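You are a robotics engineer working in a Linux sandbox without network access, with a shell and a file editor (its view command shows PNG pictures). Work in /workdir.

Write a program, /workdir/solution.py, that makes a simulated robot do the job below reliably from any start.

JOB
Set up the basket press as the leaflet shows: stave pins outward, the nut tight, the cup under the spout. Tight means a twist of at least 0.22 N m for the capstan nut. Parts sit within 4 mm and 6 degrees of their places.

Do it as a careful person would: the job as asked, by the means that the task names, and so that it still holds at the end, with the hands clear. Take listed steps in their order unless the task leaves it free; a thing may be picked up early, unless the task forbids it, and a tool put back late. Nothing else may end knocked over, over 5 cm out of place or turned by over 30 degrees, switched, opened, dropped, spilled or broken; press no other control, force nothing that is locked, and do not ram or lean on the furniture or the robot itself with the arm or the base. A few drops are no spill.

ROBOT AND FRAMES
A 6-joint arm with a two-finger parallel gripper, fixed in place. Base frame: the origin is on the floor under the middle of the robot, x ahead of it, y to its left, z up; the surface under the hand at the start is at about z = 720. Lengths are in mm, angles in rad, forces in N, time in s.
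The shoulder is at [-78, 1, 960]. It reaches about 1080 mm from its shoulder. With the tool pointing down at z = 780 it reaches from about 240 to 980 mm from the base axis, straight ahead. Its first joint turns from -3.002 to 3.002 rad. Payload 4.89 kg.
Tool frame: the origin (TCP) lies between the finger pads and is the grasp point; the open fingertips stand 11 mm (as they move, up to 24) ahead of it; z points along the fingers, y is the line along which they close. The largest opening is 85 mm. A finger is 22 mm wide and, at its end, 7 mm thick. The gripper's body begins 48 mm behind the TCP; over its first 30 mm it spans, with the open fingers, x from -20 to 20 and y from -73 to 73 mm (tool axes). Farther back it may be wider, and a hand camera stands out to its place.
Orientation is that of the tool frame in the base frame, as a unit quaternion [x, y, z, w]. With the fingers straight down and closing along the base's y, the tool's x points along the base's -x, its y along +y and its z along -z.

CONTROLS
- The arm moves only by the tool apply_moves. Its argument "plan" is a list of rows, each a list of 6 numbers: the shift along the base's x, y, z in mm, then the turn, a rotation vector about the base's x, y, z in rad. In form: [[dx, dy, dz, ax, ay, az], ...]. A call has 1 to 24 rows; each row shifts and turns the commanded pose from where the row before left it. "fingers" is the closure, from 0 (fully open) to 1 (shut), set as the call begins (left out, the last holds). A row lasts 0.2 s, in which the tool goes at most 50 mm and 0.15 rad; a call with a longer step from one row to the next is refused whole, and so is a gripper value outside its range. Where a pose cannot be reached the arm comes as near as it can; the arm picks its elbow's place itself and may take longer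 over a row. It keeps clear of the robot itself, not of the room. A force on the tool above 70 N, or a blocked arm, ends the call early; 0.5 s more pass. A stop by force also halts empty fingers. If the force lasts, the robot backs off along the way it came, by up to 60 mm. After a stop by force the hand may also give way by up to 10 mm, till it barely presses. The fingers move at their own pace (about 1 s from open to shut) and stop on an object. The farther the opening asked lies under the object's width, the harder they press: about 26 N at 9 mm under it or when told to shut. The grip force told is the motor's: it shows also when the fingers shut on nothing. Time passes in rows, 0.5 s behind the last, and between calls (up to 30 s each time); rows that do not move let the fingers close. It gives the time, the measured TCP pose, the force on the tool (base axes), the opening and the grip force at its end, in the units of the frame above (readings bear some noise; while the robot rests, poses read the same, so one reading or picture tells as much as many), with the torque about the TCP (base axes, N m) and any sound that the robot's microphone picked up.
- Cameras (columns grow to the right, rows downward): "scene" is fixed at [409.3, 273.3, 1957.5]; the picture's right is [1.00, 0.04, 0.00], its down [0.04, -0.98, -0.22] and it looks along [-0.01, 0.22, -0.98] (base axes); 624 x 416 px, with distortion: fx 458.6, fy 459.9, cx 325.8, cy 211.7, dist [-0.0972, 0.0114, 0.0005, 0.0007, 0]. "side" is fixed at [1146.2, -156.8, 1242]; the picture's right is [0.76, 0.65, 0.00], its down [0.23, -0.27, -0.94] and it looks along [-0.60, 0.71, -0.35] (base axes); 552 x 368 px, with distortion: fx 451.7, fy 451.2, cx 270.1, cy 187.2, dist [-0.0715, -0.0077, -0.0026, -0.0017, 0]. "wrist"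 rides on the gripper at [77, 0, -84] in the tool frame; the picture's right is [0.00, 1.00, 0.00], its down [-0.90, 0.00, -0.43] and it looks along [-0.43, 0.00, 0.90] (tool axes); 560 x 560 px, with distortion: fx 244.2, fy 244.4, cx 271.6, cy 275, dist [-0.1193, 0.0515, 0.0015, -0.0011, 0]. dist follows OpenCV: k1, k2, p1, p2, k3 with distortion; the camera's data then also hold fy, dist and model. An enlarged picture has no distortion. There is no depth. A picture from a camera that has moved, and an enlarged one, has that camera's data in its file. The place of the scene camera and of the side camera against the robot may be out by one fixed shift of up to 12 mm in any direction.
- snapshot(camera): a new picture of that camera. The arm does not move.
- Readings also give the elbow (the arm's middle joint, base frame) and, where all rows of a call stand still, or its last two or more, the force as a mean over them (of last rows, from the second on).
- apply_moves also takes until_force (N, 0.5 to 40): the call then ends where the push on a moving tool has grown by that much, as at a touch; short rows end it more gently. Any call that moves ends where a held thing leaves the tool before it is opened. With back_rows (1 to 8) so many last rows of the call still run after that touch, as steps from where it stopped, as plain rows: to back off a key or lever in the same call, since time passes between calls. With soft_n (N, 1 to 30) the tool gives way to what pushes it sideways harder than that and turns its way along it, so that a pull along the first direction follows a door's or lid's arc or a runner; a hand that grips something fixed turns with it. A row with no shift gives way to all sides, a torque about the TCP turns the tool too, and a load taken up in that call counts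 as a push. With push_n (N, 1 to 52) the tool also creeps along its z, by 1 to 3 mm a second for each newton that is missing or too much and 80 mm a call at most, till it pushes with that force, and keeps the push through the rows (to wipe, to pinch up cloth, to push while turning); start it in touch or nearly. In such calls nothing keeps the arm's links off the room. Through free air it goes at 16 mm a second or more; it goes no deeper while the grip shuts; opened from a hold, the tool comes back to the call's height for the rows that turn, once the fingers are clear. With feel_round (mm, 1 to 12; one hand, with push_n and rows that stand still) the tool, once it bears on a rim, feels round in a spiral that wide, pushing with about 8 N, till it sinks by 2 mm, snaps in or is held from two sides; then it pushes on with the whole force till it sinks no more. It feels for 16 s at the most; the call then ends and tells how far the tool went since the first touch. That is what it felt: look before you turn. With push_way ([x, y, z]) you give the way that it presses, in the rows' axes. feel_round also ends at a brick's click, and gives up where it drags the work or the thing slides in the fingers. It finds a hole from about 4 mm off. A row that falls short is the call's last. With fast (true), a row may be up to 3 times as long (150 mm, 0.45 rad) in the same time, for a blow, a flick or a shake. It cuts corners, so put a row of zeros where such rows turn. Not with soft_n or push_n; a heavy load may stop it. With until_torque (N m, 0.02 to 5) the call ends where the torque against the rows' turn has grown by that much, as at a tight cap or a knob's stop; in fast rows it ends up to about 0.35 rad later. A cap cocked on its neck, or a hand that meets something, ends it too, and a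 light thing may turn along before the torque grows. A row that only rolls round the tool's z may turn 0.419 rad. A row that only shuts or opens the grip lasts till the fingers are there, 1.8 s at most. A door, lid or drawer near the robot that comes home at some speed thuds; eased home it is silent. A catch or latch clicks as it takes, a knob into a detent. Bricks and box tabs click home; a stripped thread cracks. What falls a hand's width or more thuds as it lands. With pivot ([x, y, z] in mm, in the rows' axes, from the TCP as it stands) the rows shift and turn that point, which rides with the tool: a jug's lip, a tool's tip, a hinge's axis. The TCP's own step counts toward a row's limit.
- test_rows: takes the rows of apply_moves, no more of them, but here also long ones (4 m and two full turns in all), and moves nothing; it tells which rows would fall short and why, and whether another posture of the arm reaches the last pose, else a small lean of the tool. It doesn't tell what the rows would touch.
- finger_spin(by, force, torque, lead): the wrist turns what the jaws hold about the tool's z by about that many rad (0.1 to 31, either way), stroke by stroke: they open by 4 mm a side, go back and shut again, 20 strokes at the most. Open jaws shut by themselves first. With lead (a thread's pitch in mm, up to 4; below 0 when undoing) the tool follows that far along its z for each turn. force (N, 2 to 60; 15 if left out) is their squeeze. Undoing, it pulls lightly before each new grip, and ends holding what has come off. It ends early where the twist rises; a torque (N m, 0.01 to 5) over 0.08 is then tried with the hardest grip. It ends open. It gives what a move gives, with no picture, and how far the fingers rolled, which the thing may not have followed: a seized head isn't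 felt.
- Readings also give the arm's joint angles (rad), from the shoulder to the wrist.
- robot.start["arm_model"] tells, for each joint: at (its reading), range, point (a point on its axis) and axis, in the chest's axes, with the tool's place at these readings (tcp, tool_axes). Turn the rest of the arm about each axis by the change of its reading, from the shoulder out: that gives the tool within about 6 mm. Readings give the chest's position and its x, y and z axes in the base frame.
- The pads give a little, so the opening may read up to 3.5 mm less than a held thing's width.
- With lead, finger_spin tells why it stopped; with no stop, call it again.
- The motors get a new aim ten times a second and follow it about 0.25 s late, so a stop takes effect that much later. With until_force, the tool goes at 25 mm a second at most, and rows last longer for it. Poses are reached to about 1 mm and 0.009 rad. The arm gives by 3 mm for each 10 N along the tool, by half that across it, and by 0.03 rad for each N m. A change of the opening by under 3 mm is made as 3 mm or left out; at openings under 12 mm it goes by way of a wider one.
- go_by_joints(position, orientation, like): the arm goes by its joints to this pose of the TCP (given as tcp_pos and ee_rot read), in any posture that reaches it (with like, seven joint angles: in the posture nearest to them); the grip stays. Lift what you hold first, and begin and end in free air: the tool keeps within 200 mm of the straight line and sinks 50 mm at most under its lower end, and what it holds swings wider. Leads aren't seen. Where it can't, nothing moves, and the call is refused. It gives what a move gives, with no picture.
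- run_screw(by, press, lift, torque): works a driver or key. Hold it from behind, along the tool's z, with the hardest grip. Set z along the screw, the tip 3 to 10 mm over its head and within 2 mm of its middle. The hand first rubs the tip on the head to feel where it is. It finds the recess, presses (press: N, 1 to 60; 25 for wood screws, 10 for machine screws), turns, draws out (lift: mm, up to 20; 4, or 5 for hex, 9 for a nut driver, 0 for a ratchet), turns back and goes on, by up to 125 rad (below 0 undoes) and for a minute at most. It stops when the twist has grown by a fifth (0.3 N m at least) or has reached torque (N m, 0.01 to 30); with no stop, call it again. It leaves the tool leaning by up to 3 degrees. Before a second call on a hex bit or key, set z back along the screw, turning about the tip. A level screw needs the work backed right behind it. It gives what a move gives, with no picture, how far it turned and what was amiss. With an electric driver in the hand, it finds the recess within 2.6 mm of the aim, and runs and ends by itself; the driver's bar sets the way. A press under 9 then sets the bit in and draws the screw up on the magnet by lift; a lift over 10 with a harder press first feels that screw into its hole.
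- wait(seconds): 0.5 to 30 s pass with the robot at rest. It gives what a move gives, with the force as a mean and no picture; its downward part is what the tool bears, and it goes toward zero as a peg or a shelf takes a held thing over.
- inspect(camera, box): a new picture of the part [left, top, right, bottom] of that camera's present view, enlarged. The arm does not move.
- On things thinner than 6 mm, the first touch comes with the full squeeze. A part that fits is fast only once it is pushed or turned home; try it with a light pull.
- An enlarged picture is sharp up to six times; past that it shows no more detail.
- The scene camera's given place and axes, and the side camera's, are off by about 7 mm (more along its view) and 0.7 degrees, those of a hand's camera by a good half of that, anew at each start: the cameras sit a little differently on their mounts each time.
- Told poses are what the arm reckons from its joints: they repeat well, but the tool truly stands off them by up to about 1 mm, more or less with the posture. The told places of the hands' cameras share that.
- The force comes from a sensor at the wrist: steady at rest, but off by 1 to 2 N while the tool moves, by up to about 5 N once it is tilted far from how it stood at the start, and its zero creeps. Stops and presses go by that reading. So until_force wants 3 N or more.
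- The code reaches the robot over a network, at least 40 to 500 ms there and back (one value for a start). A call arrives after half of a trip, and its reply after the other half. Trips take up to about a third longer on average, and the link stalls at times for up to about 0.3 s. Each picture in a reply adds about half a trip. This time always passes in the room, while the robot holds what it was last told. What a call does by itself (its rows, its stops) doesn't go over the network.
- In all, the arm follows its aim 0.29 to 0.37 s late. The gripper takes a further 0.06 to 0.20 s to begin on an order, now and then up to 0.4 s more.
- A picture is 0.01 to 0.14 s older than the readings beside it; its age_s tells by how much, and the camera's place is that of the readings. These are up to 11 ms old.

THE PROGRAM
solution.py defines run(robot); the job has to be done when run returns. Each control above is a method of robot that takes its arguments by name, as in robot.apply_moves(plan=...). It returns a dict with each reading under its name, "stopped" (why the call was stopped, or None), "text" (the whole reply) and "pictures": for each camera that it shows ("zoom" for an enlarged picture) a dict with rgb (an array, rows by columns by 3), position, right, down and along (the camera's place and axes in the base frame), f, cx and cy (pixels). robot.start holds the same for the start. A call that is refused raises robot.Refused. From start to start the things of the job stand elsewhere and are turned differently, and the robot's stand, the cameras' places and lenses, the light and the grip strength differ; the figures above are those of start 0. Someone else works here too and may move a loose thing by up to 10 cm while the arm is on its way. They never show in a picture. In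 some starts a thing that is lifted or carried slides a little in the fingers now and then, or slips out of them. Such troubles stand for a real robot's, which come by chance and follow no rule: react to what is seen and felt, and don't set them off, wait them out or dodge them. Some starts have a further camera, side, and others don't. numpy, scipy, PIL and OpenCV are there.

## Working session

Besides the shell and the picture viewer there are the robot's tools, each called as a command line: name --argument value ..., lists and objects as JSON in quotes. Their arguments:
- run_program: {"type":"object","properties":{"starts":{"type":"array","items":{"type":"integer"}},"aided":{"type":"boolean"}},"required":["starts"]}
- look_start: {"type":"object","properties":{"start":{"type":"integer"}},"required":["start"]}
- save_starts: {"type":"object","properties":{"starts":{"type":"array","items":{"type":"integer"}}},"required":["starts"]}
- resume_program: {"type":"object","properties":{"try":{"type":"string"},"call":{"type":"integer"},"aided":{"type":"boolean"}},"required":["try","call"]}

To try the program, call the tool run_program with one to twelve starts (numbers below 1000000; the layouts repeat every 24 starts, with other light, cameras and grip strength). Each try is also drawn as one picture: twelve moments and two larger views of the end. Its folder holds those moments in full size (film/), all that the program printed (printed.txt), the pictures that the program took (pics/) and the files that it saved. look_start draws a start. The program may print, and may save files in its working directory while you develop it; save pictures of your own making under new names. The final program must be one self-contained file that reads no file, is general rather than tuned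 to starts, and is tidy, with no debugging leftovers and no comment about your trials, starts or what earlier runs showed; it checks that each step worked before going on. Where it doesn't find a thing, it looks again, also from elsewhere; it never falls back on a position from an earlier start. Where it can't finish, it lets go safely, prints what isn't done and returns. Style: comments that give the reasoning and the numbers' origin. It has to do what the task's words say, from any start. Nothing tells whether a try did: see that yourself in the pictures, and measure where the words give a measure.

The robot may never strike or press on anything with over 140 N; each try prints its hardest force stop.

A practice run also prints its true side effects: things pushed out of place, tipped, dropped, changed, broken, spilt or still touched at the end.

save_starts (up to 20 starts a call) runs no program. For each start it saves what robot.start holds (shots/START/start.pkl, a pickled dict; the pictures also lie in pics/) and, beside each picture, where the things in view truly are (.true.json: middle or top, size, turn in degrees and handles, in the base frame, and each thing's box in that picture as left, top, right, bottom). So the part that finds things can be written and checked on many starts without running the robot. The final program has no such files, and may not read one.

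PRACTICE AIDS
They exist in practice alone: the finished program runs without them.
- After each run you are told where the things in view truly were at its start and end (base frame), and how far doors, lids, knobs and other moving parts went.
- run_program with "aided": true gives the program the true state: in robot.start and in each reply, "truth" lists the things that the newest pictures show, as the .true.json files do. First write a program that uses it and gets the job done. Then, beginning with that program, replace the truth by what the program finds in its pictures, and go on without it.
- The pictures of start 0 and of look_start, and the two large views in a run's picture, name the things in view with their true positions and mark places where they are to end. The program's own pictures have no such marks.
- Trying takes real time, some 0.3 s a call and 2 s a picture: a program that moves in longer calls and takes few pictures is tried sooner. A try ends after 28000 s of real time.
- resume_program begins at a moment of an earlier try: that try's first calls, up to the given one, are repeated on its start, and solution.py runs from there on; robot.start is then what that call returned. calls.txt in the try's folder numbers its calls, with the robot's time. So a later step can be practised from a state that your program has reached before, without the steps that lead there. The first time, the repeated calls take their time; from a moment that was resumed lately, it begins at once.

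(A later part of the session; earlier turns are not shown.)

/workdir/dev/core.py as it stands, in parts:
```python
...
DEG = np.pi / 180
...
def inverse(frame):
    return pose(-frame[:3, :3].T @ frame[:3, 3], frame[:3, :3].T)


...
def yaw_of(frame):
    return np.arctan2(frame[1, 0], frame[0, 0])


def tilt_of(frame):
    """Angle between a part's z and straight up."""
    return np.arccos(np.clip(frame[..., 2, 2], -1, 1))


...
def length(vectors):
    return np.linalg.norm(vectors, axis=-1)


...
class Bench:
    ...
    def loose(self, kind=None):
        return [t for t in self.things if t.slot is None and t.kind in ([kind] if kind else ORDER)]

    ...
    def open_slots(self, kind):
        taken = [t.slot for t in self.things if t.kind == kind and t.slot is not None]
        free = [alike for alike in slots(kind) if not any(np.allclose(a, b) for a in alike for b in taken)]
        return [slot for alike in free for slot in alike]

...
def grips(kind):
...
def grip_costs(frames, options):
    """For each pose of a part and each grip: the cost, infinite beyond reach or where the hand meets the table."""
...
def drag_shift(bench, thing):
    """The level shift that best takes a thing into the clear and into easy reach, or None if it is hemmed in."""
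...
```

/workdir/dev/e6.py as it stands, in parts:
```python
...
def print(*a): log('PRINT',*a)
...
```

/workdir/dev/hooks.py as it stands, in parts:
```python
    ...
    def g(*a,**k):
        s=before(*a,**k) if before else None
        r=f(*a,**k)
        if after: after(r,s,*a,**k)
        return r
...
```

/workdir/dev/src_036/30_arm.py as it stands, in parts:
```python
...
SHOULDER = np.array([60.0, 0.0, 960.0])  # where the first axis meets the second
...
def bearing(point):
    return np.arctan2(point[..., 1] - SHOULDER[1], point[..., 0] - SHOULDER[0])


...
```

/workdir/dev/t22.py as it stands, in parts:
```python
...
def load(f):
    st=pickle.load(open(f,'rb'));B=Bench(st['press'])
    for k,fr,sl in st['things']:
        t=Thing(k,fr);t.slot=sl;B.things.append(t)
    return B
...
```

```bash
cd /workdir/dev/src; sed -n 1,270p 50_plan.py
```

```text
# ---------------------------------------------------------------------------------- planning

class Thing:
    def __init__(self, kind, frame):
        self.kind, self.shape, self.frame = kind, SHAPES[kind], frame
        self.slot = None  # its place in the press, once it is there

    @property
    def middle(self):
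        return carry(self.frame, self.shape.middle)

    @property
    def standing(self):
        """Whether it stands on the table the right way up."""
        return tilt_of(self.frame) < 3 * DEG and abs(self.frame[2, 3] - TABLE) < 2


class Bench:
    """What is known of the press and of the things round it."""

    def __init__(self, press, things=()):
        self.press, self.things = press, list(things)
        self.failures = []  # tool poses at which a grip or an entry went wrong

    def solids(self, *left_out):
        return [(PRESS, self.press)] + [(t.shape, t.frame) for t in self.things if t not in left_out]

    def loose(self, kind=None):
        return [t for t in self.things if t.slot is None and t.kind in ([kind] if kind else ORDER)]

    def missing(self, kind):
        return COUNTS[kind] - sum(t.kind == kind for t in self.things)

    def open_slots(self, kind):
        taken = [t.slot for t in self.things if t.kind == kind and t.slot is not None]
        free = [alike for alike in slots(kind) if not any(np.allclose(a, b) for a in alike for b in taken)]
        return [slot for alike in free for slot in alike]

    def sits_in(self, thing, slot, shift=2.8, angle=4 * DEG):
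        """The task allows 4 mm and 6 degrees; the rest is left for the error of measuring."""
        goal = self.press @ slot
        off, turned = thing.middle - carry(goal, thing.shape.middle), turn_between(goal, thing.frame)
        if thing.kind == "nut":  # it counts as placed anywhere on the thread
            off[2] = max(0, off[2] - ENTRIES["nut"][3])
        return length(off) < shift and length(turned[:2 if thing.kind in ("disc", "nut", "cup") else 3]) < angle

    def astray(self, thing):
        """Whether a loose thing lies on the press's tray, or on what is in it."""
        points = carry(inverse(self.press) @ thing.frame, thing.shape.cloud)
        return ((length(points[:, :2]) < 100) & (points[:, 2] > TRAY_FLOOR - 2)).any()

    def vacant(self, point):
        return all(length(point - t.middle) > 20 for t in self.things)

    def link_room(self, tcp, solids):
        """Clearance of the arm's links from the table, the walls and the solids, up to 12 mm."""
        arm, reach = links(tcp), LINK_RADIUS + 10
        x, y, z = carry(inverse(self.press), arm).T
        least = min(reach + 12, x.min() - BENCH[0], BENCH[3] - y.max(), z.min())
        for shape, frame in solids:
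            if length(arm - carry(frame, shape.middle)).min() < shape.radius + least:
                least = min(least, length(carry(frame, np.r_[shape.hull, shape.cloud[::7]]) - arm[:, None]).min())
        return least - reach

    def room(self, tcp, gap, solids):
        """Clearance of hand and arm from the table, the walls and the solids; 12 mm counts as plenty."""
        hand = hand_at(round(gap))
        x, y, z = carry(inverse(self.press) @ tcp, hand.corners).T
        jug = np.max([JUG_CORNER[0] - x, JUG_CORNER[1] - y, z - JUG_CORNER[2]], 0).min()
        # The table's height is sure, so the hand needs less room there than at the walls.
        least = min(self.link_room(tcp, solids), 3 * z.min(), x.min() - BENCH[0] - 20, BENCH[3] - y.max() - 20, jug)
        to_tool, near = inverse(tcp), [np.zeros((0, 3))]
        for shape, frame in solids:
            if length(carry(to_tool @ frame, shape.middle) - (0, 0, -60)) < shape.radius + 240:
                points = shape.cloud[shape.cloud @ frame[2, :3] + frame[2, 3] > TABLE + z.min() - 12]
                points = carry(to_tool @ frame, points)
                near.append(points[((points > hand.corners.min(0) - 12) & (points < hand.corners.max(0) + 12)).all(1)])
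        return min(least, hand.distance(np.concatenate(near)))


ORDER = ("bag", "stave", "hoop", "plate", "block", "disc", "nut", "cup")

# Where the pads may meet a part, 10 mm up from their ends: the point between them, the line they
# close along, the width there, a cost, and whether the part can go into the press held so.
HOLDS = {
    "bag": [*[((x, 9.3 + width / 2, 32), Y, width, abs(x) / 10, abs(x) < 25) for x, width in
              ((0, 48), (-16, 48), (16, 48), (-20, 47.6), (20, 47.6), (-30, 45), (30, 45), (-37, 42), (37, 42))],
            ((0, 33, 15), Y, 47.6, 1, False), *[((0, y, 23.9), Z, 51, 1, False) for y in (25, 33, 44)]],
    "stave": [((0, 0, 85), Y, 10, 0, True),
              *[((0, 0, z), X, 34, abs(z - 60) / 20, False) for z in (82, 65, 49, 30, 14)],
              *[((0, 0, z), Y, 10, abs(z - 60) / 20, False) for z in (45, 28, 12)]],
    "hoop": [*[((x, 0, 12), Y, 14, 0, True) for x in (-91, 91)],
             *[(side * 77 * way + 12 * Z, way, 2.5, 2, False) for way in ROUND[2:-1] for side in (-1, 1)]],
    "plate": [*[((x, 28.15, 24), Y, 15.5, abs(x) / 10, True) for x in (0, -8, 8, -14, 14, -20, 20)],
              ((0, 33.3, 8), Y, 50, 2, False), *[((x, 28, 14), Z, 28, 2, False) for x in (0, -28, 28)]],
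    "block": [*[((x, 0, 18), Y, 25.8, abs(x) / 10, True) for x in (0, -10, 10, -16, 16, -22, 22, -28, 28)],
              *[((x, 0, 15), Z, 30.2, 1 + abs(x) / 20, False) for x in (0, -25, 25)], ((0, 0, 12), Y, 25.8, 0, False)],
    "disc": [*[((0, 0, 20), way, 31, 0, True) for way in ROUND], *[((0, 0, 3.5), way, 60, 1, False) for way in ROUND]],
    "nut": [((0, 0, 21), Y, 32, 0, True), ((0, 0, 10), Y, 32, 1, False),
            *[((0, y, 13.5), Z, 27, 1, False) for y in (-8, 0, 8)],
            *[((x, 0, 17), np.roll(way, 1), 9.8, 4, False) for x in (-30, 30) for way in ROUND[::2]]],
    "cup": [*[((0, 0, 30), way, 54.5, 0, True) for way in ROUND], *[((0, 0, 14), way, 52, 1, False) for way in ROUND]],
}


class Grip:
    """One way to hold a part: the TCP in the part's frame, with the pads closed on it."""

    def __init__(self, shape, local, width, cost, fits, margin):
        self.shape, self.local, self.width, self.cost, self.fits = shape, local, width, cost, fits
        self.wide = width + 2 * margin  # opening on the way to the part
        self.slack = width + 5  # opening that lets it go

    def sound(self):
        """Whether each pad has 50 square mm of the part before it, and nothing else of the hand meets it."""
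        to_tool = inverse(self.local)
        (x, y, z), facing = carry(to_tool, self.shape.face).T, self.shape.normal @ to_tool[1, :3]
        padded = (np.abs(x) < 11) & (np.abs(z + 19 - tip_reach(self.width)) < 19)
        padded &= np.abs(np.abs(y) - self.width / 2) < 3
        return (min((padded & (side * facing > 0.8)).sum() for side in (-1, 1)) >= 3
                and hand_at(round(self.slack)).distance(carry(to_tool, self.shape.cloud)) > 0.9)


@functools.lru_cache(maxsize=None)
def grips(kind):
    found = []
    for point, closing, width, cost, fits in HOLDS[kind]:
        start = -Z if abs(closing[2]) < 0.5 else X
        # A shallow grip leaves less to slide through; the hoop, with its long lever, swings down in one.
        shallows = range(0, (13 if not fits else 4 if kind == "hoop" else 7), 3)
        for side, angle, shallow in itertools.product((-1, 1), np.arange(-180, 180, 7.5) * DEG, shallows):
            along = turn(closing * angle) @ start
            axes = np.c_[np.cross(side * closing, along), side * closing, along]
            local = pose(point - along * (tip_reach(width) - 10 + shallow), axes)
            found += [Grip(SHAPES[kind], local, width, cost + (shallow / 3) ** 1.5 + more, fits, margin)
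                      for margin, more in ((8, 0), (4, 1.5))]
    return found


def slots(kind):
    """The places of a kind in the press frame, as the leaflet shows them. Each is a list of the
    poses that look the same."""
    halves, any_way = (0, np.pi), np.arange(0, 360, 15) * DEG
    return {
        "bag": [[level(0, 0, STEEL_FLOOR, a)] for a in halves],
        "stave": [[level(yaw=a - np.pi / 2) @ level(0, POCKET_RADIUS, TRAY_FLOOR)] for a in POCKETS],
        "hoop": [[level(0, 0, 144.2, a) for a in halves]],  # on the pins
        "plate": [[level(0, 0, 140, a)] for a in halves],
        "block": [[level(x, 0, 168, a + np.pi / 2) for a in halves] for x in (-22, 22)],
        "disc": [[level(0, 0, 198, a) for a in any_way]],
        "nut": [[level(0, 0, 217, a) for a in any_way]],
        "cup": [[level(RING_X, 0, BOARD_TOP, a) for a in any_way]],
    }[kind]


# For each kind: the gate by which it enters, as a distance outward from its seat and a height over
# it; the height of the opening that it has to find; the height under which it has found it; and
# the shifts (along its own x and y) that are tried in turn if it lands on the rim.
RING = [(0, 0)] + [(r * np.cos(a), r * np.sin(a)) for r in (1.6, 3.2) for a in np.arange(0, 360, 60) * DEG]
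POCKET = [(0, 0), (1.5, 0), (-1.5, 0), (0, 0.9), (0, -0.9), (3, 0), (-3, 0),  # a pocket takes 1.2 and 0.9 mm either way
          (1.6, 0.9), (-1.6, 0.9), (1.6, -0.9), (-1.6, -0.9), (4.6, 0), (-4.6, 0)]
# A half plate has 3.5 mm to the staves and 2.3 to the spindle; a stave may lean in by 5.
BASKET = [(0, -0.5), (0, -1.6), (2, -1.5), (-2, -1.5), (3.5, -1), (-3.5, -1)]
ENTRIES = {
    "bag": (14, 26, 8, 3.5, [(0, 0), (0, 2)]),
    "stave": (46, 26, 18.5, 10, POCKET),
    "hoop": (0, 50, 26, 3.5, RING),
    "plate": (12, 50, 30.5, 3.5, BASKET),
    "block": (12, 42, 4, 3.5, RING[:1]),
    "disc": (0, 58, 37, 3.5, RING),
    "nut": (0, 39, 18, 13, RING),  # it sinks 8 mm on to the spindle before its thread meets the spindle's
    "cup": (60, 8, 1, 3.5, RING[:1]),
}

MOST_LEAN, MOST_CANT = 68 * DEG, 0.89  # of the fingers from straight down; sine of the closing line's slope
EASY_REACH = 620.0  # from the first axis: the middle of the range in which the fingers can point straight down
LIFT = 110.0  # the hand looks at a part from this far over its grip, which clears the standing staves


def strain(tcp):
    """How awkward a grip pose is for the arm and the camera; infinite if it is out of reach."""
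    cost = (lean_of(tcp) / (25 * DEG)) ** 2 + 3 * np.maximum(0, tcp[..., 2, 0])  # from below, the camera sees little
    sound = (lean_of(tcp) < MOST_LEAN) & (np.abs(tcp[..., 2, 1]) < MOST_CANT)
    for rise in (0, LIFT):
        _, bend, roll = joints(shifted(tcp, rise * UP))
        sound &= (bend > 0) & (np.abs(roll) < ROLL_LIMIT - 0.12)
        cost += 5 * np.maximum(0, 0.5 - bend) + 5 * np.maximum(0, bend - 2.45)
    return np.where(sound, cost, np.inf)


def way_in(tcp):
    """The steepest way to a grip pose on which the open pads pass either side of the part."""
    return unit(UP - tcp[2, 1] * tcp[:3, 1])


def crowding(bench, tcp, gap, solids):
    """A cost for the want of room at a grip pose and on the way to it, and for failures near that pose."""
    room = 12.0
    for back in (0, 20, 50):
        room = min(room, bench.room(shifted(tcp, back * way_in(tcp)), gap, solids))
        if room < 1.5:
            return np.inf
    apart = [np.hypot(length(tcp[:3, 3] - old[:3, 3]) / 15, length(turn_between(tcp, old)) / 0.4)
             for old in bench.failures]
    return (12 / room - 1) * 0.8 + 5 * np.exp(-np.square(apart)).sum()


def slips_past(thing, tcp, gap):
    """Whether the open hand stays clear of the thing itself on the way to its grip, or from it."""
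    points = carry(inverse(tcp) @ thing.frame, thing.shape.cloud)
    way = way_in(tcp) @ tcp[:3, :3]
    return all(hand_at(round(gap)).distance(points - back * way) > 0.9 for back in (10, 20, 33, 50))


def cheapest(costs, extra, patience=200):
    """The index with the least costs[index] + extra(*index), or None. extra is slow and never below 0,
    so the search ends when so many further tries have brought nothing better."""
    best, least, left = None, np.inf, 25 * patience
    for flat in np.argsort(costs, axis=None):
        if costs.flat[flat] >= least or not left:
            break
        index, left = np.unravel_index(flat, costs.shape), left - 1
        cost = costs[index] + extra(*index)
        if cost < least:
            best, least, left = index, cost, patience
    return best


def grip_costs(frames, options):
    """For each pose of a part and each grip: the cost, infinite beyond reach or where the hand meets the table."""
    tcps = np.asarray(frames)[:, None] @ np.array([grip.local for grip in options])
    widths, lowest = np.array([round(grip.width) for grip in options]), np.zeros(tcps.shape[:2])
    for width in set(widths):
        lowest[:, widths == width] = (tcps[:, widths == width, 2, :3] @ hand_at(width).hull.T).min(-1)
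    clear = lowest + tcps[..., 2, 3] > TABLE + 0.9
    costs = np.full(clear.shape, np.inf)
    costs[clear] = strain(tcps[clear])
    return costs + [grip.cost for grip in options]


def taking(bench, things, options):
    """A function that tells the crowding where things[i] is taken by options[j]."""
    @functools.lru_cache(maxsize=None)
    def at_pick(i, j):
        thing, grip = things[i], options[j]
        tcp = thing.frame @ grip.local
        cost = crowding(bench, tcp, grip.wide, bench.solids(thing)) if grip.sound else np.inf
        return cost if cost < np.inf and slips_past(thing, tcp, grip.wide) else np.inf
    return at_pick


def gate_of(bench, kind, goal):
    """The pose from which a part enters its place."""
    outward, height = ENTRIES[kind][:2]
    away = unit((carry(goal, SHAPES[kind].middle) - bench.press[:3, 3]) * (1, 1, 0))
    return shifted(goal, outward * away + height * UP)


def plan_transfer(bench, things, goals):
    """The best (thing, grip, goal) that takes one of the things to one of the goals, or None."""
    kind = things[0].kind
    options = [grip for grip in grips(kind) if grip.fits]
    picks, places = grip_costs([t.frame for t in things], options), grip_costs(goals, options)
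    gates = np.array([shifted(gate_of(bench, kind, goal), 40 * UP) for goal in goals])
    for j, grip in enumerate(options):
        if np.isfinite(places[:, j]).any():
            places[~reachable(gates @ grip.local), j] = np.inf
    at_pick, known = taking(bench, things, options), {}
```

```bash
cd /workdir/dev/src; sed -n 271,530p 50_plan.py
```

```text
    def at_place(k, j):
        tcp = goals[k] @ options[j].local
        key = np.int32(np.round(tcp * 100)).tobytes()  # a round part gives the same pose in many ways
        if key not in known:
            # The fingers go in shut. Should they nudge a neighbour as they open, that is towards its own place.
            known[key] = crowding(bench, tcp, options[j].width, bench.solids(*things))
        return known[key]

    @functools.lru_cache(maxsize=None)
    def best_goal(j):
        best = cheapest(places[:, j], lambda k: at_place(k, j), 3)
        return (best[0], places[best[0], j] - places[:, j].min() + at_place(best[0], j)) if best else (None, np.inf)

    best = cheapest(picks + places.min(0), lambda i, j: at_pick(i, j) + (at_pick(i, j) < np.inf and best_goal(j)[1]))
    return best and (things[best[0]], options[best[1]], goals[best_goal(best[1])[0]])


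def free_spots(bench, thing, count=8):
    """Places on the table, in easy reach and near the thing, that lie well away from everything else."""
    grid = np.array([(x, y, 0) for x in np.arange(BENCH[0] + 150, BENCH[1] - 200, 15.0)
                     for y in np.arange(BENCH[2] + 30, BENCH[3] - 150, 15.0)])
    free = grid[:, 1] - BENCH[2]
    points = carry(bench.press, grid)
    for shape, frame in bench.solids(thing):
        free = np.minimum(free, KDTree(carry(frame, shape.cloud[::3])[:, :2]).query(points[:, :2])[0])
    free -= length((thing.shape.hull - thing.shape.middle)[:, :2]).max()
    beyond = np.maximum(np.abs(length(points[:, :2] - SHOULDER[:2]) - EASY_REACH) - 120, 0)
    merit = np.minimum(free, 90) - 0.5 * beyond - 0.1 * length(points - thing.middle)
    merit[free < 12] = -np.inf
    spots = []
    while len(spots) < count and merit.max() > -np.inf:
        spots.append(points[merit.argmax()])
        merit[length(points - spots[-1]) < 60] = -np.inf
    return spots


@functools.lru_cache(maxsize=None)
def landings(kind):
    """Ways in a part's frame that may point down as it is let go on the table, the height of its
    middle of weight then, and a cost: for its fall, and for the work left if it doesn't end upright."""
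    shape, rests = SHAPES[kind], np.array([-Z, *RESTS[kind]])
    arms = shape.hull - shape.face.mean(0)
    steps = np.arange(800)  # a golden spiral spreads these over the sphere, 7 degrees apart
    spiral = Rotation.from_euler("yz", np.c_[np.arccos(1 - (steps + 0.5) / 400), 2.39996 * steps]).apply(Z)
    ways = ends = np.r_[unit(rests), spiral]
    for _ in range(400):  # it rolls over its lowest corner till its middle of weight can sink no more
        corner = arms[(ends @ arms.T).argmax(1)]
        ends = unit(ends - 0.008 * unit(corner - ends * (corner * ends).sum(1, keepdims=True)))
    tilts = np.arccos(-ends[:, 2])
    sure = (np.abs(tilts - tilts[:, None]) * (ways @ ways.T > np.cos(11 * DEG))).max(1) < 0.5
    falls = (ways @ arms.T).max(1) - (ends @ arms.T).max(1)
    costs = np.where(tilts < 0.1, 0, 15 + 20 * tilts) + np.where(falls < 0.1, 0, 4 + falls / 4)
    keep = sure | (np.arange(len(ways)) < len(rests))
    return ways[keep], (shape.hull @ ways[keep].T).max(0), costs[keep]


def releases(kind, grip):
    """For each of the landings: the cost of letting the part go so from a grip, and how far over
    the table that has to be for the hand to stay clear of it."""
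    ways, depths, costs = landings(kind)
    down = ways @ grip.local[:3, :3]
    rises = np.maximum(0, (down @ hand_at(round(grip.slack)).hull.T).max(1) + ways @ grip.local[:3, 3] + 1.5 - depths)
    leans = np.arccos(np.clip(down[:, 2], -1, 1))
    sound = (leans < MOST_LEAN - 2 * DEG) & (np.abs(down[:, 1]) < MOST_CANT)
    sound &= rises < (0.01 if kind == "stave" else 20)
    costs = costs + (leans / (25 * DEG)) ** 2 + 3 * np.maximum(0, -down[:, 0]) + 2 * np.sqrt(rises)
    return np.where(sound, costs, np.inf), rises


def on_spots(shape, axes, spots):
    """Poses of a shape that is turned so, then in any way about the vertical, and touches the table on a spot."""
    axes = turn(np.outer(np.arange(0, 360, 20) * DEG, UP)) @ axes
    under = (axes @ shape.middle) * (1, 1, 0) + np.outer((shape.hull @ axes[:, 2].T).min(0), UP)
    return pose(np.array(spots)[:, None] - under, axes).reshape(-1, 4, 4)


def plan_aside(bench, thing, goals=None, held=None):
    """A (grip, pose) that puts a thing on a free spot: upright if it can be, else as nearly so as it can,
    and turned so that it can go on to one of the goals. held is the grip by which it is in the hand already."""
    kind, spots, others = thing.kind, free_spots(bench, thing), bench.solids(thing)
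    if not spots:
        return None
    usable = [(0, held)]
    if not held:
        options = grips(kind)
        costs, at_pick = grip_costs([thing.frame], options)[0], taking(bench, [thing], options)
        totals = np.array([cost + (cost < np.inf and releases(kind, grip)[0].min())
                           for cost, grip in zip(costs, options)])
        roomy = ((costs[j] + at_pick(0, j), options[j]) for j in np.argsort(totals)[:np.isfinite(totals).sum()])
        usable = itertools.islice((entry for entry in roomy if entry[0] < np.inf), 30)
    choices = []
    for cost, grip in usable:
        later, rises = releases(kind, grip)
        for k in np.argsort(later)[:3]:
            frames = shifted(on_spots(thing.shape, facing_down(landings(kind)[0][k]), spots), rises[k] * UP)
            ranks = np.arange(len(frames)) / 40  # the best spots come first
            choices.append((grip, frames, cost + later[k] + grip_costs(frames, [grip])[:, 0] / 2 + ranks))
    onward = {}

    def extra(i, k):
        grip, moved = choices[i][0], Thing(kind, choices[i][1][k])
        tcp, key = moved.frame @ grip.local, np.int32(np.round(moved.frame * 20)).tobytes()
        cost = crowding(bench, tcp, grip.slack, others) if slips_past(moved, tcp, grip.slack) else np.inf
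        if cost < np.inf and goals is not None and moved.standing and key not in onward:
            trial = Bench(bench.press, [t for t in bench.things if t is not thing])
            # It may land a little askew, so it has to go on from 8 degrees either way.
            askew = (Thing(kind, nudged(moved.frame, (0, 0, 0, 0, 0, a), pose(moved.middle))) for a in (-0.14, 0.14))
            onward[key] = 0 if len(onward) < 40 and all(plan_transfer(trial, [t], goals) for t in askew) else 15
        return cost + onward.get(key, 0)

    best = choices and cheapest(np.array([choice[2] for choice in choices]), extra)
    return best and (choices[best[0]][0], choices[best[0]][1][best[1]])


def drag_shift(bench, thing):
    """The level shift that best takes a thing into the clear and into easy reach, or None if it is hemmed in."""
    points = carry(thing.frame, thing.shape.cloud[::3])
    near = KDTree(np.concatenate([carry(frame, shape.cloud) for shape, frame in bench.solids(thing)]))
    shifts = turn(np.outer(np.arange(0, 360, 15) * DEG, UP))[:, None, :, 0] * np.arange(12, 70, 4.0)[:, None]
    apart = np.minimum(near.query(points + shifts[:, :, None], distance_upper_bound=25)[0], 25)
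    blocked = np.maximum.accumulate((apart < 2.5).sum(2), 1) > (near.query(points)[0] < 2.5).sum() + 2
    to_edge = carry(inverse(bench.press), thing.middle + shifts)[..., 1] - BENCH[2]
    blocked |= to_edge < min(40, carry(inverse(bench.press), thing.middle)[1] - BENCH[2])
    beyond = np.maximum(np.abs(length((thing.middle + shifts - SHOULDER)[..., :2]) - EASY_REACH) - 240, 0)
    merits = np.where(blocked, -np.inf, apart.mean(2) + apart.min(2) - length(shifts) / 40 - beyond / 3)
    return None if blocked.all() else shifts[np.unravel_index(merits.argmax(), merits.shape)]


def plan_drag(bench, thing):
    """A tool pose whose shut fingertips bear on a thing, and a shift to draw it by; or None."""
    shift, others = drag_shift(bench, thing), bench.solids(thing)
    if shift is None:
        return None
    points = carry(thing.frame, thing.shape.cloud)
    if thing.kind == "hoop":  # it is hooked just inside its rim
        spots = thing.middle + 70 * turn(np.outer(np.arange(-40, 41, 20) * DEG, UP)) @ unit(shift)
    else:
        spots = thinned(carry(thing.frame, thing.shape.face[thing.shape.normal @ thing.frame[2, :3] > 0.5]), 6.0)
    # The fingertips land on the highest point within their half width; that should be the spot itself, near the middle.
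    groups = KDTree(points[:, :2]).query_ball_point(spots[:, :2], 14)
    peaks = np.array([points[group, 2].max(initial=TABLE) for group in groups])
    aims = length((spots - thing.middle)[:, :2]) / 8 + peaks - spots[:, 2]
    axes = np.concatenate([tool_axes(np.arange(0, 360, 15) * DEG, tilt * DEG) for tilt in (0, 15, 30, 45, 55)])
    corner = np.outer(np.sign(axes[:, 2, 0].round(2)), -11 * X) + tip_reach(0) * Z  # the fingertips' lowest edge
    tcps = pose(np.c_[spots[:, :2], peaks + 2][:, None] - (axes @ corner[..., None])[..., 0], axes)

    def extra(*k):
        ends = (tcps[k], shifted(tcps[k], shift))
        # Should the thing roll out from under them, the fingertips sink to the table.
        sunken = shifted(ends[1], (TABLE + 2 - peaks[k[0]]) * UP)
        if bench.link_room(sunken, others) < 0:
            return np.inf
        return sum(crowding(bench, end, 0, others) for end in ends)

    best = cheapest(aims[:, None] + strain(tcps) + strain(shifted(tcps, shift)), extra)
    return best and (tcps[best], shift)


class Terrain:
    """The height of the bench and of what is on it, widened by margins, for planning how a part
    is carried. A part is carried low, over bare table where it can be, so that a fall does no harm."""

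    CELL = 2.5
    CORNER = np.array([BENCH[0] - 50, BENCH[2] - 600])
    HEADROOM = 20.0  # twice the farthest that a part slides in the fingers

    def __init__(self, bench, load):
        self.press = bench.press
        x, y = np.meshgrid(np.arange(self.CORNER[0], BENCH[1] + 100, self.CELL),
                           np.arange(self.CORNER[1], BENCH[3] + 50, self.CELL), indexing="ij")
        room = np.float32(JUG_CORNER[2] * ((x > JUG_CORNER[0]) & (y > JUG_CORNER[1])))
        about = [t for t in bench.things if t is not load and t.slot is None]
        sure = self._heights(room, bench.solids(load, *about))
        loose = self._heights(room, [(t.shape, t.frame) for t in about])
        self.near = np.maximum(self._widened(sure, 7), self._widened(loose, 16))
        self.far = self._widened(self.near, LINK_RADIUS)
        for heights, margin in ((self.near, 15), (self.far, LINK_RADIUS + 5)):
            heights[(x < BENCH[0] + margin) | (y > BENCH[3] - margin)] = 999  # the walls

    def _cells(self, points):
        cells = np.int32((carry(inverse(self.press), points)[..., :2] - self.CORNER) / self.CELL)
        return cells[..., 0], cells[..., 1]

    def _heights(self, room, solids):
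        heights = room.copy()
        for shape, frame in solids:
            points = carry(frame, shape.cloud)
            i, j = self._cells(points)
            np.maximum.at(heights, (i.clip(0, len(room) - 1), j.clip(0, room.shape[1] - 1)), points[:, 2] - TABLE)
        return heights

    def _widened(self, heights, by):
        return cv2.dilate(heights, cv2.getStructuringElement(cv2.MORPH_ELLIPSE, (2 * round(by / self.CELL) + 1,) * 2))

    def _under(self, heights, points):
        i, j = self._cells(points)
        return TABLE + heights[i.clip(0, len(heights) - 1), j.clip(0, heights.shape[1] - 1)]

    def lifted(self, tcps, part, hand):
        """The poses, each as low as the part's points, the hand's and the arm's links can go."""
        rises = []
        for chunk in np.array_split(tcps, len(tcps) // 200 + 1):
            needs = [self._under(heights, points) + margin - points[..., 2] for heights, points, margin in (
                (self.near, carry(chunk, part), self.HEADROOM), (self.near, carry(chunk, hand), 10),
                (self.far, links(chunk), LINK_RADIUS + 10))]
            rises.append(np.concatenate(needs, 1).max(1))
        return shifted(tcps, np.outer(np.concatenate(rises), UP))

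    def route(self, start, end, part, hand):
        """Poses of the tool from over one pose to over another, or None if the arm reaches no way.
        part and hand are points in the tool frame."""
        middle = (part.min(0) + part.max(0)) / 2
        ends = carry(np.array([start, end]), [middle])[:, 0]
        first, last = attitude(start, ends[0]), attitude(end, ends[1])

        def poses_at(places, shares):
            axes = axes_at(places, first + np.outer(shares, last - first))
            return self.lifted(pose(places - axes @ middle, axes), part, hand)

        def share_at(places):
            gone, left = (np.maximum(length((places - e)[:, :2]) - 15, 1e-6) for e in ends)
            return gone / (gone + left)

        step = 15.0
        grid = np.stack(np.meshgrid(np.arange(BENCH[0] + 40, BENCH[1] - 40, step),
                                    np.arange(BENCH[2] + 10, BENCH[3] - 40, step), [0.0], indexing="ij"), -1)[:, :, 0]
        places = carry(self.press, grid.reshape(-1, 3))
        tcps = poses_at(places, share_at(places))
        fall = carry(tcps, part[::8])[..., 2].min(1) - TABLE
        # The harm of a fall grows with its height, and near the table's edge or the press.
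        harm = (1 + fall / 40 + 30 * np.maximum(0, 1 - (grid[..., 1].ravel() - BENCH[2]) / (110 + fall))
                + 2 * (length(grid.reshape(-1, 3)) < 150))
        harm += 1e3 * ~reachable(tcps) + 60 * np.maximum(0, 0.6 - joints(shifted(tcps, 25 * UP))[1])
        a, b = KDTree(places).query_pairs(2.3 * step, output_type="ndarray").T
        costs = length(np.c_[places[a] - places[b], fall[a] - fall[b]]) * (harm[a] + harm[b])
        source, target = (length((places - e)[:, :2]).argmin() for e in ends)
        before = dijkstra(sparse.csr_matrix((costs, (a, b)), (len(places),) * 2), False, target, True)[1]
        nodes = [source]
        while nodes[-1] != target:
            nodes.append(before[nodes[-1]])
        way = np.r_[ends[:1], places[nodes[1:-1]], ends[1:]]
        along = np.r_[0, np.cumsum(length(np.diff(way[:, :2], axis=0)) + 1e-6)]
        marks = np.linspace(0, 1, int(along[-1] / 3 + length(last - first) / 0.03) + 2)
        way = np.transpose([np.interp(marks * along[-1], along, way[:, k]) for k in (0, 1)] + [0 * marks + TABLE])
        tcps = poses_at(way, share_at(way) if length((ends[1] - ends[0])[:2]) > 60 else marks)
        # Hold each height for 12 mm either way, as the arm cuts corners, and climb no steeper than 2 in 1.
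        heights = carry(tcps, [middle])[:, 0, 2]
        heights[[0, -1]] = np.maximum(heights[[0, -1]], ends[:, 2])
        apart = np.abs(marks - marks[:, None]) * along[-1]
        rises = (heights - 2 * np.maximum(apart - 12, 0)).max(1) - carry(tcps, [middle])[:, 0, 2]
        tcps = shifted(tcps, np.outer(rises, UP))
        return list(tcps) if reachable(tcps).all() else None
```

```bash
cd /workdir; cat dev/t22.py; ls runs/036_start27 | grep -v "^v" | head -60; grep -n "disc" runs/036_start27/log.txt | cut -c1-200 | head -20
```

```text
import sys,pickle,time
from core import *
np.set_printoptions(suppress=True,precision=2,linewidth=200)
def load(f):
    st=pickle.load(open(f,'rb'));B=Bench(st['press'])
    for k,fr,sl in st['things']:
        t=Thing(k,fr);t.slot=sl;B.things.append(t)
    return B
if __name__=='__main__':
  for f,kind in (('../runs/019_start3/state_0076_bag.pkl','bag'),('../runs/019_start1/state_0511_block.pkl','block')):
    B=load(f);P=B.press
    print(f,'press',P[:3,3],yaw_of(P)/DEG,'r',length(P[:2,3]-SHOULDER[:2]))
    for t in B.things:
        if t.kind==kind: print(' ',t.kind,(inverse(P)@t.frame)[:3,3],yaw_of(inverse(P)@t.frame)/DEG,t.slot is not None)
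    things=B.loose(kind);goals=[P@s for s in B.open_slots(kind)]
    options=[g for g in grips(kind) if g.fits]
    places=grip_costs(goals,options);picks=grip_costs([t.frame for t in things],options)
    gates=np.array([shifted(gate_of(B,kind,g),40*UP) for g in goals])
    print(' finite places',np.isfinite(places).sum(1),'picks',np.isfinite(picks).sum(1))
    rows=[]
    for k,g in enumerate(goals):
        for j,gr in enumerate(options):
            if np.isfinite(places[k,j]) and gr.sound and gr.wide-gr.width>10:
                tcp=g@gr.local
                rows.append((min(B.room(shifted(tcp,b*way_in(tcp)),gr.slack,B.solids(*things)) for b in (0,20,50)),reachable(gates[k]@gr.local),lean_of(tcp)/DEG,places[k,j],picks[0,j],*gr.local[:3,3],gr.width))
    rows=np.array(rows,float);rows=rows[np.argsort(-rows[:,0])]
    print(len(rows));print(rows[:12])
calls.txt
film
film.png
log.txt
pics
printed.txt
solution.py
state_0052_bag.pkl
state_0076_bag.pkl
state_0100_stave.pkl
state_0123_stave.pkl
state_0173_stave.pkl
state_0195_stave.pkl
state_0222_stave.pkl
state_0245_stave.pkl
state_0276_stave.pkl
state_0299_stave.pkl
state_0321_stave.pkl
state_0352_stave.pkl
state_0383_hoop.pkl
state_0407_plate.pkl
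state_0430_plate.pkl
state_0440_review.pkl
state_0454_plate.pkl
state_0477_block.pkl
state_0500_block.pkl
state_0524_disc.pkl
state_0541_disc.pkl
state_0541_review.pkl
state_0555_disc.pkl
state_0555_review.pkl
state_0569_disc.pkl
state_0569_review.pkl
state_0583_disc.pkl
state_0583_review.pkl
state_0597_disc.pkl
state_0597_review.pkl
state_0611_disc.pkl
state_0611_review.pkl
state_0625_disc.pkl
state_0625_review.pkl
state_0639_disc.pkl
state_0639_review.pkl
state_0653_disc.pkl
state_0653_review.pkl
state_0667_disc.pkl
state_0667_review.pkl
state_0681_disc.pkl
state_0681_review.pkl
state_0695_disc.pkl
state_0695_review.pkl
state_0709_disc.pkl
state_0709_review.pkl
state_0723_disc.pkl
state_0723_review.pkl
state_0737_disc.pkl
state_0737_review.pkl
state_0751_disc.pkl
state_0751_review.pkl
state_0765_disc.pkl
283:[ 807] STEP disc call 524 t 908.8 MB 399
284:[ 813] DRAG disc False
295:[ 844] STEP disc call 541 t 950.3 MB 399
296:[ 848] DRAG disc False
297:[ 848] PRINT Trying again: no way is found to take the disc.
299:[ 861] STEP disc call 555 t 969.6 MB 399
300:[ 866] DRAG disc False
301:[ 866] PRINT Trying again: no way is found to take the disc.
303:[ 878] STEP disc call 569 t 985.4 MB 399
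304:[ 882] DRAG disc False
305:[ 882] PRINT Trying again: no way is found to take the disc.
307:[ 894] STEP disc call 583 t 1001.2 MB 399
308:[ 899] DRAG disc False
309:[ 899] PRINT Trying again: no way is found to take the disc.
311:[ 910] STEP disc call 597 t 1017.2 MB 399
312:[ 915] DRAG disc False
313:[ 915] PRINT Trying again: no way is found to take the disc.
315:[ 926] STEP disc call 611 t 1032.9 MB 399
316:[ 930] DRAG disc False
317:[ 930] PRINT Trying again: no way is found to take the disc.
```

```bash
cd /workdir; sed -n 278,297p runs/036_start27/log.txt | cut -c1-200; cd dev; cat > t40.py <<'E'
from t22 import *
for f in ('../runs/036_start27/state_0524_disc.pkl','../runs/036_start27/state_0541_disc.pkl'):
    B=load(f);P=B.press
    print(f,'press',P[:3,3],yaw_of(P)/DEG,'r',length(P[:2,3]-SHOULDER[:2]), 'bearing',bearing(P[:3,3])/DEG)
    for t in B.things:
        if t.slot is None: print(' ',t.kind,(inverse(P)@t.frame)[:3,3],t.frame[:3,3],'r',length(t.frame[:2,3]-SHOULDER[:2]),yaw_of(inverse(P)@t.frame)/DEG,tilt_of(t.frame)/DEG)
    kind='disc'
    things=B.loose(kind);goals=[P@s for s in B.open_slots(kind)]
    options=[g for g in grips(kind) if g.fits]
    places=grip_costs(goals,options);picks=grip_costs([t.frame for t in things],options)
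    print(' finite places',np.isfinite(places).sum(1),'picks',np.isfinite(picks).sum(1))
    print(drag_shift(B,things[0]))
E
python3 t40.py; cat src/30_arm.py | sed -n 1,90p
```

```text
[ 799]    press [ 0.48 -0.05  0.06]
[ 801]    lower 7.3 F [0.1 1.  1.2]
[ 803]      rows t=904 7 None {'until_force': 4} -> [ 21.85  32.63 200.2 ] F [0.1 1.2 2.7] T [-0.14, 0.0, 0.02] gap 26.0 stopped in row 7: touch
[ 803]    lower 0.0 F [0.1 1.2 2.7]
[ 807]    fit block moved [ 0.65  0.32  0.    0.   -0.    0.3 ] score 0.56 v071
[ 807] STEP disc call 524 t 908.8 MB 399
[ 813] DRAG disc False
[ 816] PICK cup [136.02 167.44  21.1 ] tilt 0 lean 7 pad [ 0.  0. 30.] w 54.5 70.5 call 524
[ 822]    fit cup moved [ 0.42  0.67 -0.    0.   -0.   -4.83] score 0.75 v072
[ 827]      rows t=930 3 0 {} -> [134.83 167.86  40.5 ] F [-0.7   1.08  4.06] T [-0.08, -0.14, -0.01] gap 53.6 
[ 827]    taken sup 0.72
[ 829]   SETDOWN [-505.  -25.    0.] tilt 0 call 532
[ 837]    load ok [ 0.24 -0.89  0.   -0.08 -0.02  0.  ] sup 0.61 v073
[ 838]    lower 17.3 F [-0.4  0.2  1.9]
[ 841]      rows t=946 13 None {'until_force': 4} -> [-506.24  -25.72   40.7 ] F [-0.4 -0.6  2.4] T [0.06, -0.07, -0.02] gap 53.6 stopped in row 12: touch
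[ 841]    lower 0.2 F [-0.4 -0.6  2.4]
[ 844]    fit cup moved [ 0.02  0.07 -0.    0.   -0.    1.28] score 0.70 v074
[ 844] STEP disc call 541 t 950.3 MB 399
[ 848] DRAG disc False
[ 848] PRINT Trying again: no way is found to take the disc.
../runs/036_start27/state_0524_disc.pkl press [770.47  91.36 720.  ] -44.97888839145184 r 716.3245504934134 bearing 7.3276227603322335
  leaflet [123.33 223.69   0.  ] [1015.82  162.42  720.  ] r 969.5236984240317 -1.8964262897466442 1.4787793334710982e-06
  rack [-280.19  -20.01    0.  ] [558.13 275.26 720.  ] r 569.1203649704182 -0.03150436333413452 1.2074182697257333e-06
  rack [-280.08   84.87    0.  ] [632.35 349.37 720.  ] r 670.5559061738231 -0.03382259864172932 8.537736462515939e-07
  disc [192.36 251.56   0.  ] [1084.36  133.34  720.  ] r 1032.997563881015 2.696358585877023 1.2074182697257333e-06
  cup [136.02 167.44   0.  ] [985.05 113.66 720.  ] r 932.0024035114028 2.947737398309336 8.537736462515939e-07
  nut [-517.15  149.86    0.  ] [510.59 562.91 720.  ] r 721.0446894634451 102.37280357506252 1.2074182697257333e-06
 finite places [2038 2038 2038 2038 2038 2038 2038 2038 2038 2038 2038 2038 2038 2038 2038 2038 2038 2038 2038 2038 2038 2038 2038 2038] picks [182]
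[-17.6   65.68   0.  ]
../runs/036_start27/state_0541_disc.pkl press [770.47  91.36 720.  ] -44.97888839145184 r 716.3245504934134 bearing 7.3276227603322335
  leaflet [123.33 223.69   0.  ] [1015.82  162.42  720.  ] r 969.5236984240317 -1.8964262897466442 1.4787793334710982e-06
  rack [-280.19  -20.01    0.  ] [558.13 275.26 720.  ] r 569.1203649704182 -0.03150436333413452 1.2074182697257333e-06
  rack [-280.08   84.87    0.  ] [632.35 349.37 720.  ] r 670.5559061738231 -0.03382259864172932 8.537736462515939e-07
  disc [192.36 251.56   0.  ] [1084.36  133.34  720.  ] r 1032.997563881015 2.696358585877023 1.2074182697257333e-06
  cup [-505.03  -24.94   -0.  ] [395.61 430.7  720.  ] r 546.0182325737865 46.257911595861025 8.537736462515939e-07
  nut [-517.15  149.86    0.  ] [510.59 562.91 720.  ] r 721.0446894634451 102.37280357506252 1.2074182697257333e-06
 finite places [2038 2038 2038 2038 2038 2038 2038 2038 2038 2038 2038 2038 2038 2038 2038 2038 2038 2038 2038 2038 2038 2038 2038 2038] picks [182]
[-17.6   65.68   0.  ]
# --------------------------------------------------------------------------------------- arm
# Link lengths and joint ranges are those of robot.start["arm_model"], less a margin.
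# The functions of a pose also take a list of poses.

SHOULDER = np.array([60.0, 0.0, 960.0])  # where the first axis meets the second
UPPER_ARM, FOREARM, SIDE_OFFSET, WRIST_LINK, TOOL_LENGTH = 425.0, 392.0, 134.0, 100.0, 242.0
LINK_RADIUS = 56.0  # takes in the forearm's end and the wrist's housings, with their corners
ROLL_LIMIT = 2.97
# The arm keeps clear of the robot's body. As test_rows tells, that bounds the first joint and,
# against that joint, how far the upper arm must lean forward.
BASE_LIMITS = (-1.83, 2.05)
LEAST_STOOP = ((0.3, 0.55, 0.8, 1.2, 2.05), (-0.8, -0.3, -0.24, -0.23, 0.07))
DOWN = np.diag([-1.0, 1.0, -1.0])  # tool axes with the fingers straight down
STILL = [0.0] * 6


def tool_axes(yaw, tilt=0.0):
    """Fingers down, the camera looking towards yaw; tilt swings the fingertips that way too."""
    return turn(np.multiply.outer(yaw, UP)) @ turn([0, -tilt, 0]) @ DOWN


def wrist_of(tcp):
    """The wrist's middle, from the shoulder; the elbow's axis; the way of the wrist's middle link."""
    wrist = tcp[..., :3, 3] - TOOL_LENGTH * tcp[..., :3, 2] - SHOULDER
    base = np.arctan2(wrist[..., 1], wrist[..., 0]) - np.arcsin(np.minimum(1, SIDE_OFFSET / length(wrist[..., :2])))
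    side = np.stack([-np.sin(base), np.cos(base), 0 * base], -1)
    return wrist, side, unit(np.cross(tcp[..., :3, 2], side))


def joints(tcp):
    """First joint, elbow bend and tool roll at a pose. The bend is 0 where the arm can't go."""
    wrist, side, link = wrist_of(tcp)
    end = wrist - SIDE_OFFSET * side - WRIST_LINK * link
    span, base = length(end), np.arctan2(-side[..., 0], side[..., 1])
    bend = np.arccos(np.clip((span ** 2 - UPPER_ARM ** 2 - FOREARM ** 2) / (2 * UPPER_ARM * FOREARM), -1, 1))
    stoop = np.arctan2((end * np.cross(side, UP)).sum(-1), end[..., 2]) - np.arctan2(
        FOREARM * np.sin(bend), UPPER_ARM + FOREARM * np.cos(bend))
    # A nearly straight elbow moves badly, and so does a wrist close to the first axis.
    sound = (bend > 0.22) & (bend < 2.62) & (length(wrist[..., :2]) > SIDE_OFFSET + 90)
    sound &= (base > BASE_LIMITS[0]) & (base < BASE_LIMITS[1]) & (stoop > np.interp(base, *LEAST_STOOP))
    roll = np.arctan2((link * tcp[..., :3, 1]).sum(-1), -(link * tcp[..., :3, 0]).sum(-1))
    return base, bend * sound, roll


def links(tcp):
    """Points along the middles of the wrist's housings and of the forearm."""
    wrist, side, link = wrist_of(tcp)
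    knee = wrist - WRIST_LINK * link
    end = knee - SIDE_OFFSET * side
    span = length(end)[..., None]
    cosine = np.clip((UPPER_ARM ** 2 + span ** 2 - FOREARM ** 2) / (2 * UPPER_ARM * span), -1, 1)
    elbow = UPPER_ARM / span * (cosine * end + np.sqrt(1 - cosine ** 2) * np.cross(end, side))
    return SHOULDER + np.stack([*(knee + along * link for along in (-25, 10, 50)),
                                *(end + along * side for along in (-25, 5, 35, 65, 100)),
                                *(end + share * (elbow - end) for share in np.arange(0.1, 0.75, 0.1))], -2)


def reachable(tcp):
    _, bend, roll = joints(tcp)
    return (bend > 0) & (np.abs(roll) < ROLL_LIMIT)


def bearing(point):
    return np.arctan2(point[..., 1] - SHOULDER[1], point[..., 0] - SHOULDER[0])


def within_reach(tcp):
    """The pose itself, or the nearest one in or out along its bearing that the arm reaches."""
    outward = turn(UP * bearing(tcp[:3, 3]))[:, 0]
    candidates = shifted(tcp, np.outer(sorted(range(-500, 500, 5), key=abs), outward))
    return candidates[np.argmax(joints(candidates)[1] > 0)]


def attitude(tcp, place):
    """The tool's lean (a rotation vector) and spin, both taken against the bearing of a place near
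    it. Blending these four numbers swings the tool round the base without winding up the wrist."""
    axes = turn(-UP * bearing(place)) @ tcp[:3, :3]
    lean = unit(np.cross(-UP, axes[:, 2])) * lean_of(tcp)
    base, _, roll = joints(tcp)
    near = wrap(base - bearing(place)) - roll
    return np.r_[lean, near + wrap(yaw_of(turn(-lean) @ axes @ DOWN) - near)]


def axes_at(places, attitudes):
    return turn(np.outer(bearing(places), UP)) @ turn(attitudes[:, :3]) @ tool_axes(attitudes[:, 3])


def line(start, end, step=45.0, swing=0.14):
    """Poses along the straight way, each within a row's limits (50 mm, 0.15 rad) of the last."""
    shift, rotation = end[:3, 3] - start[:3, 3], turn_between(start, end)
```

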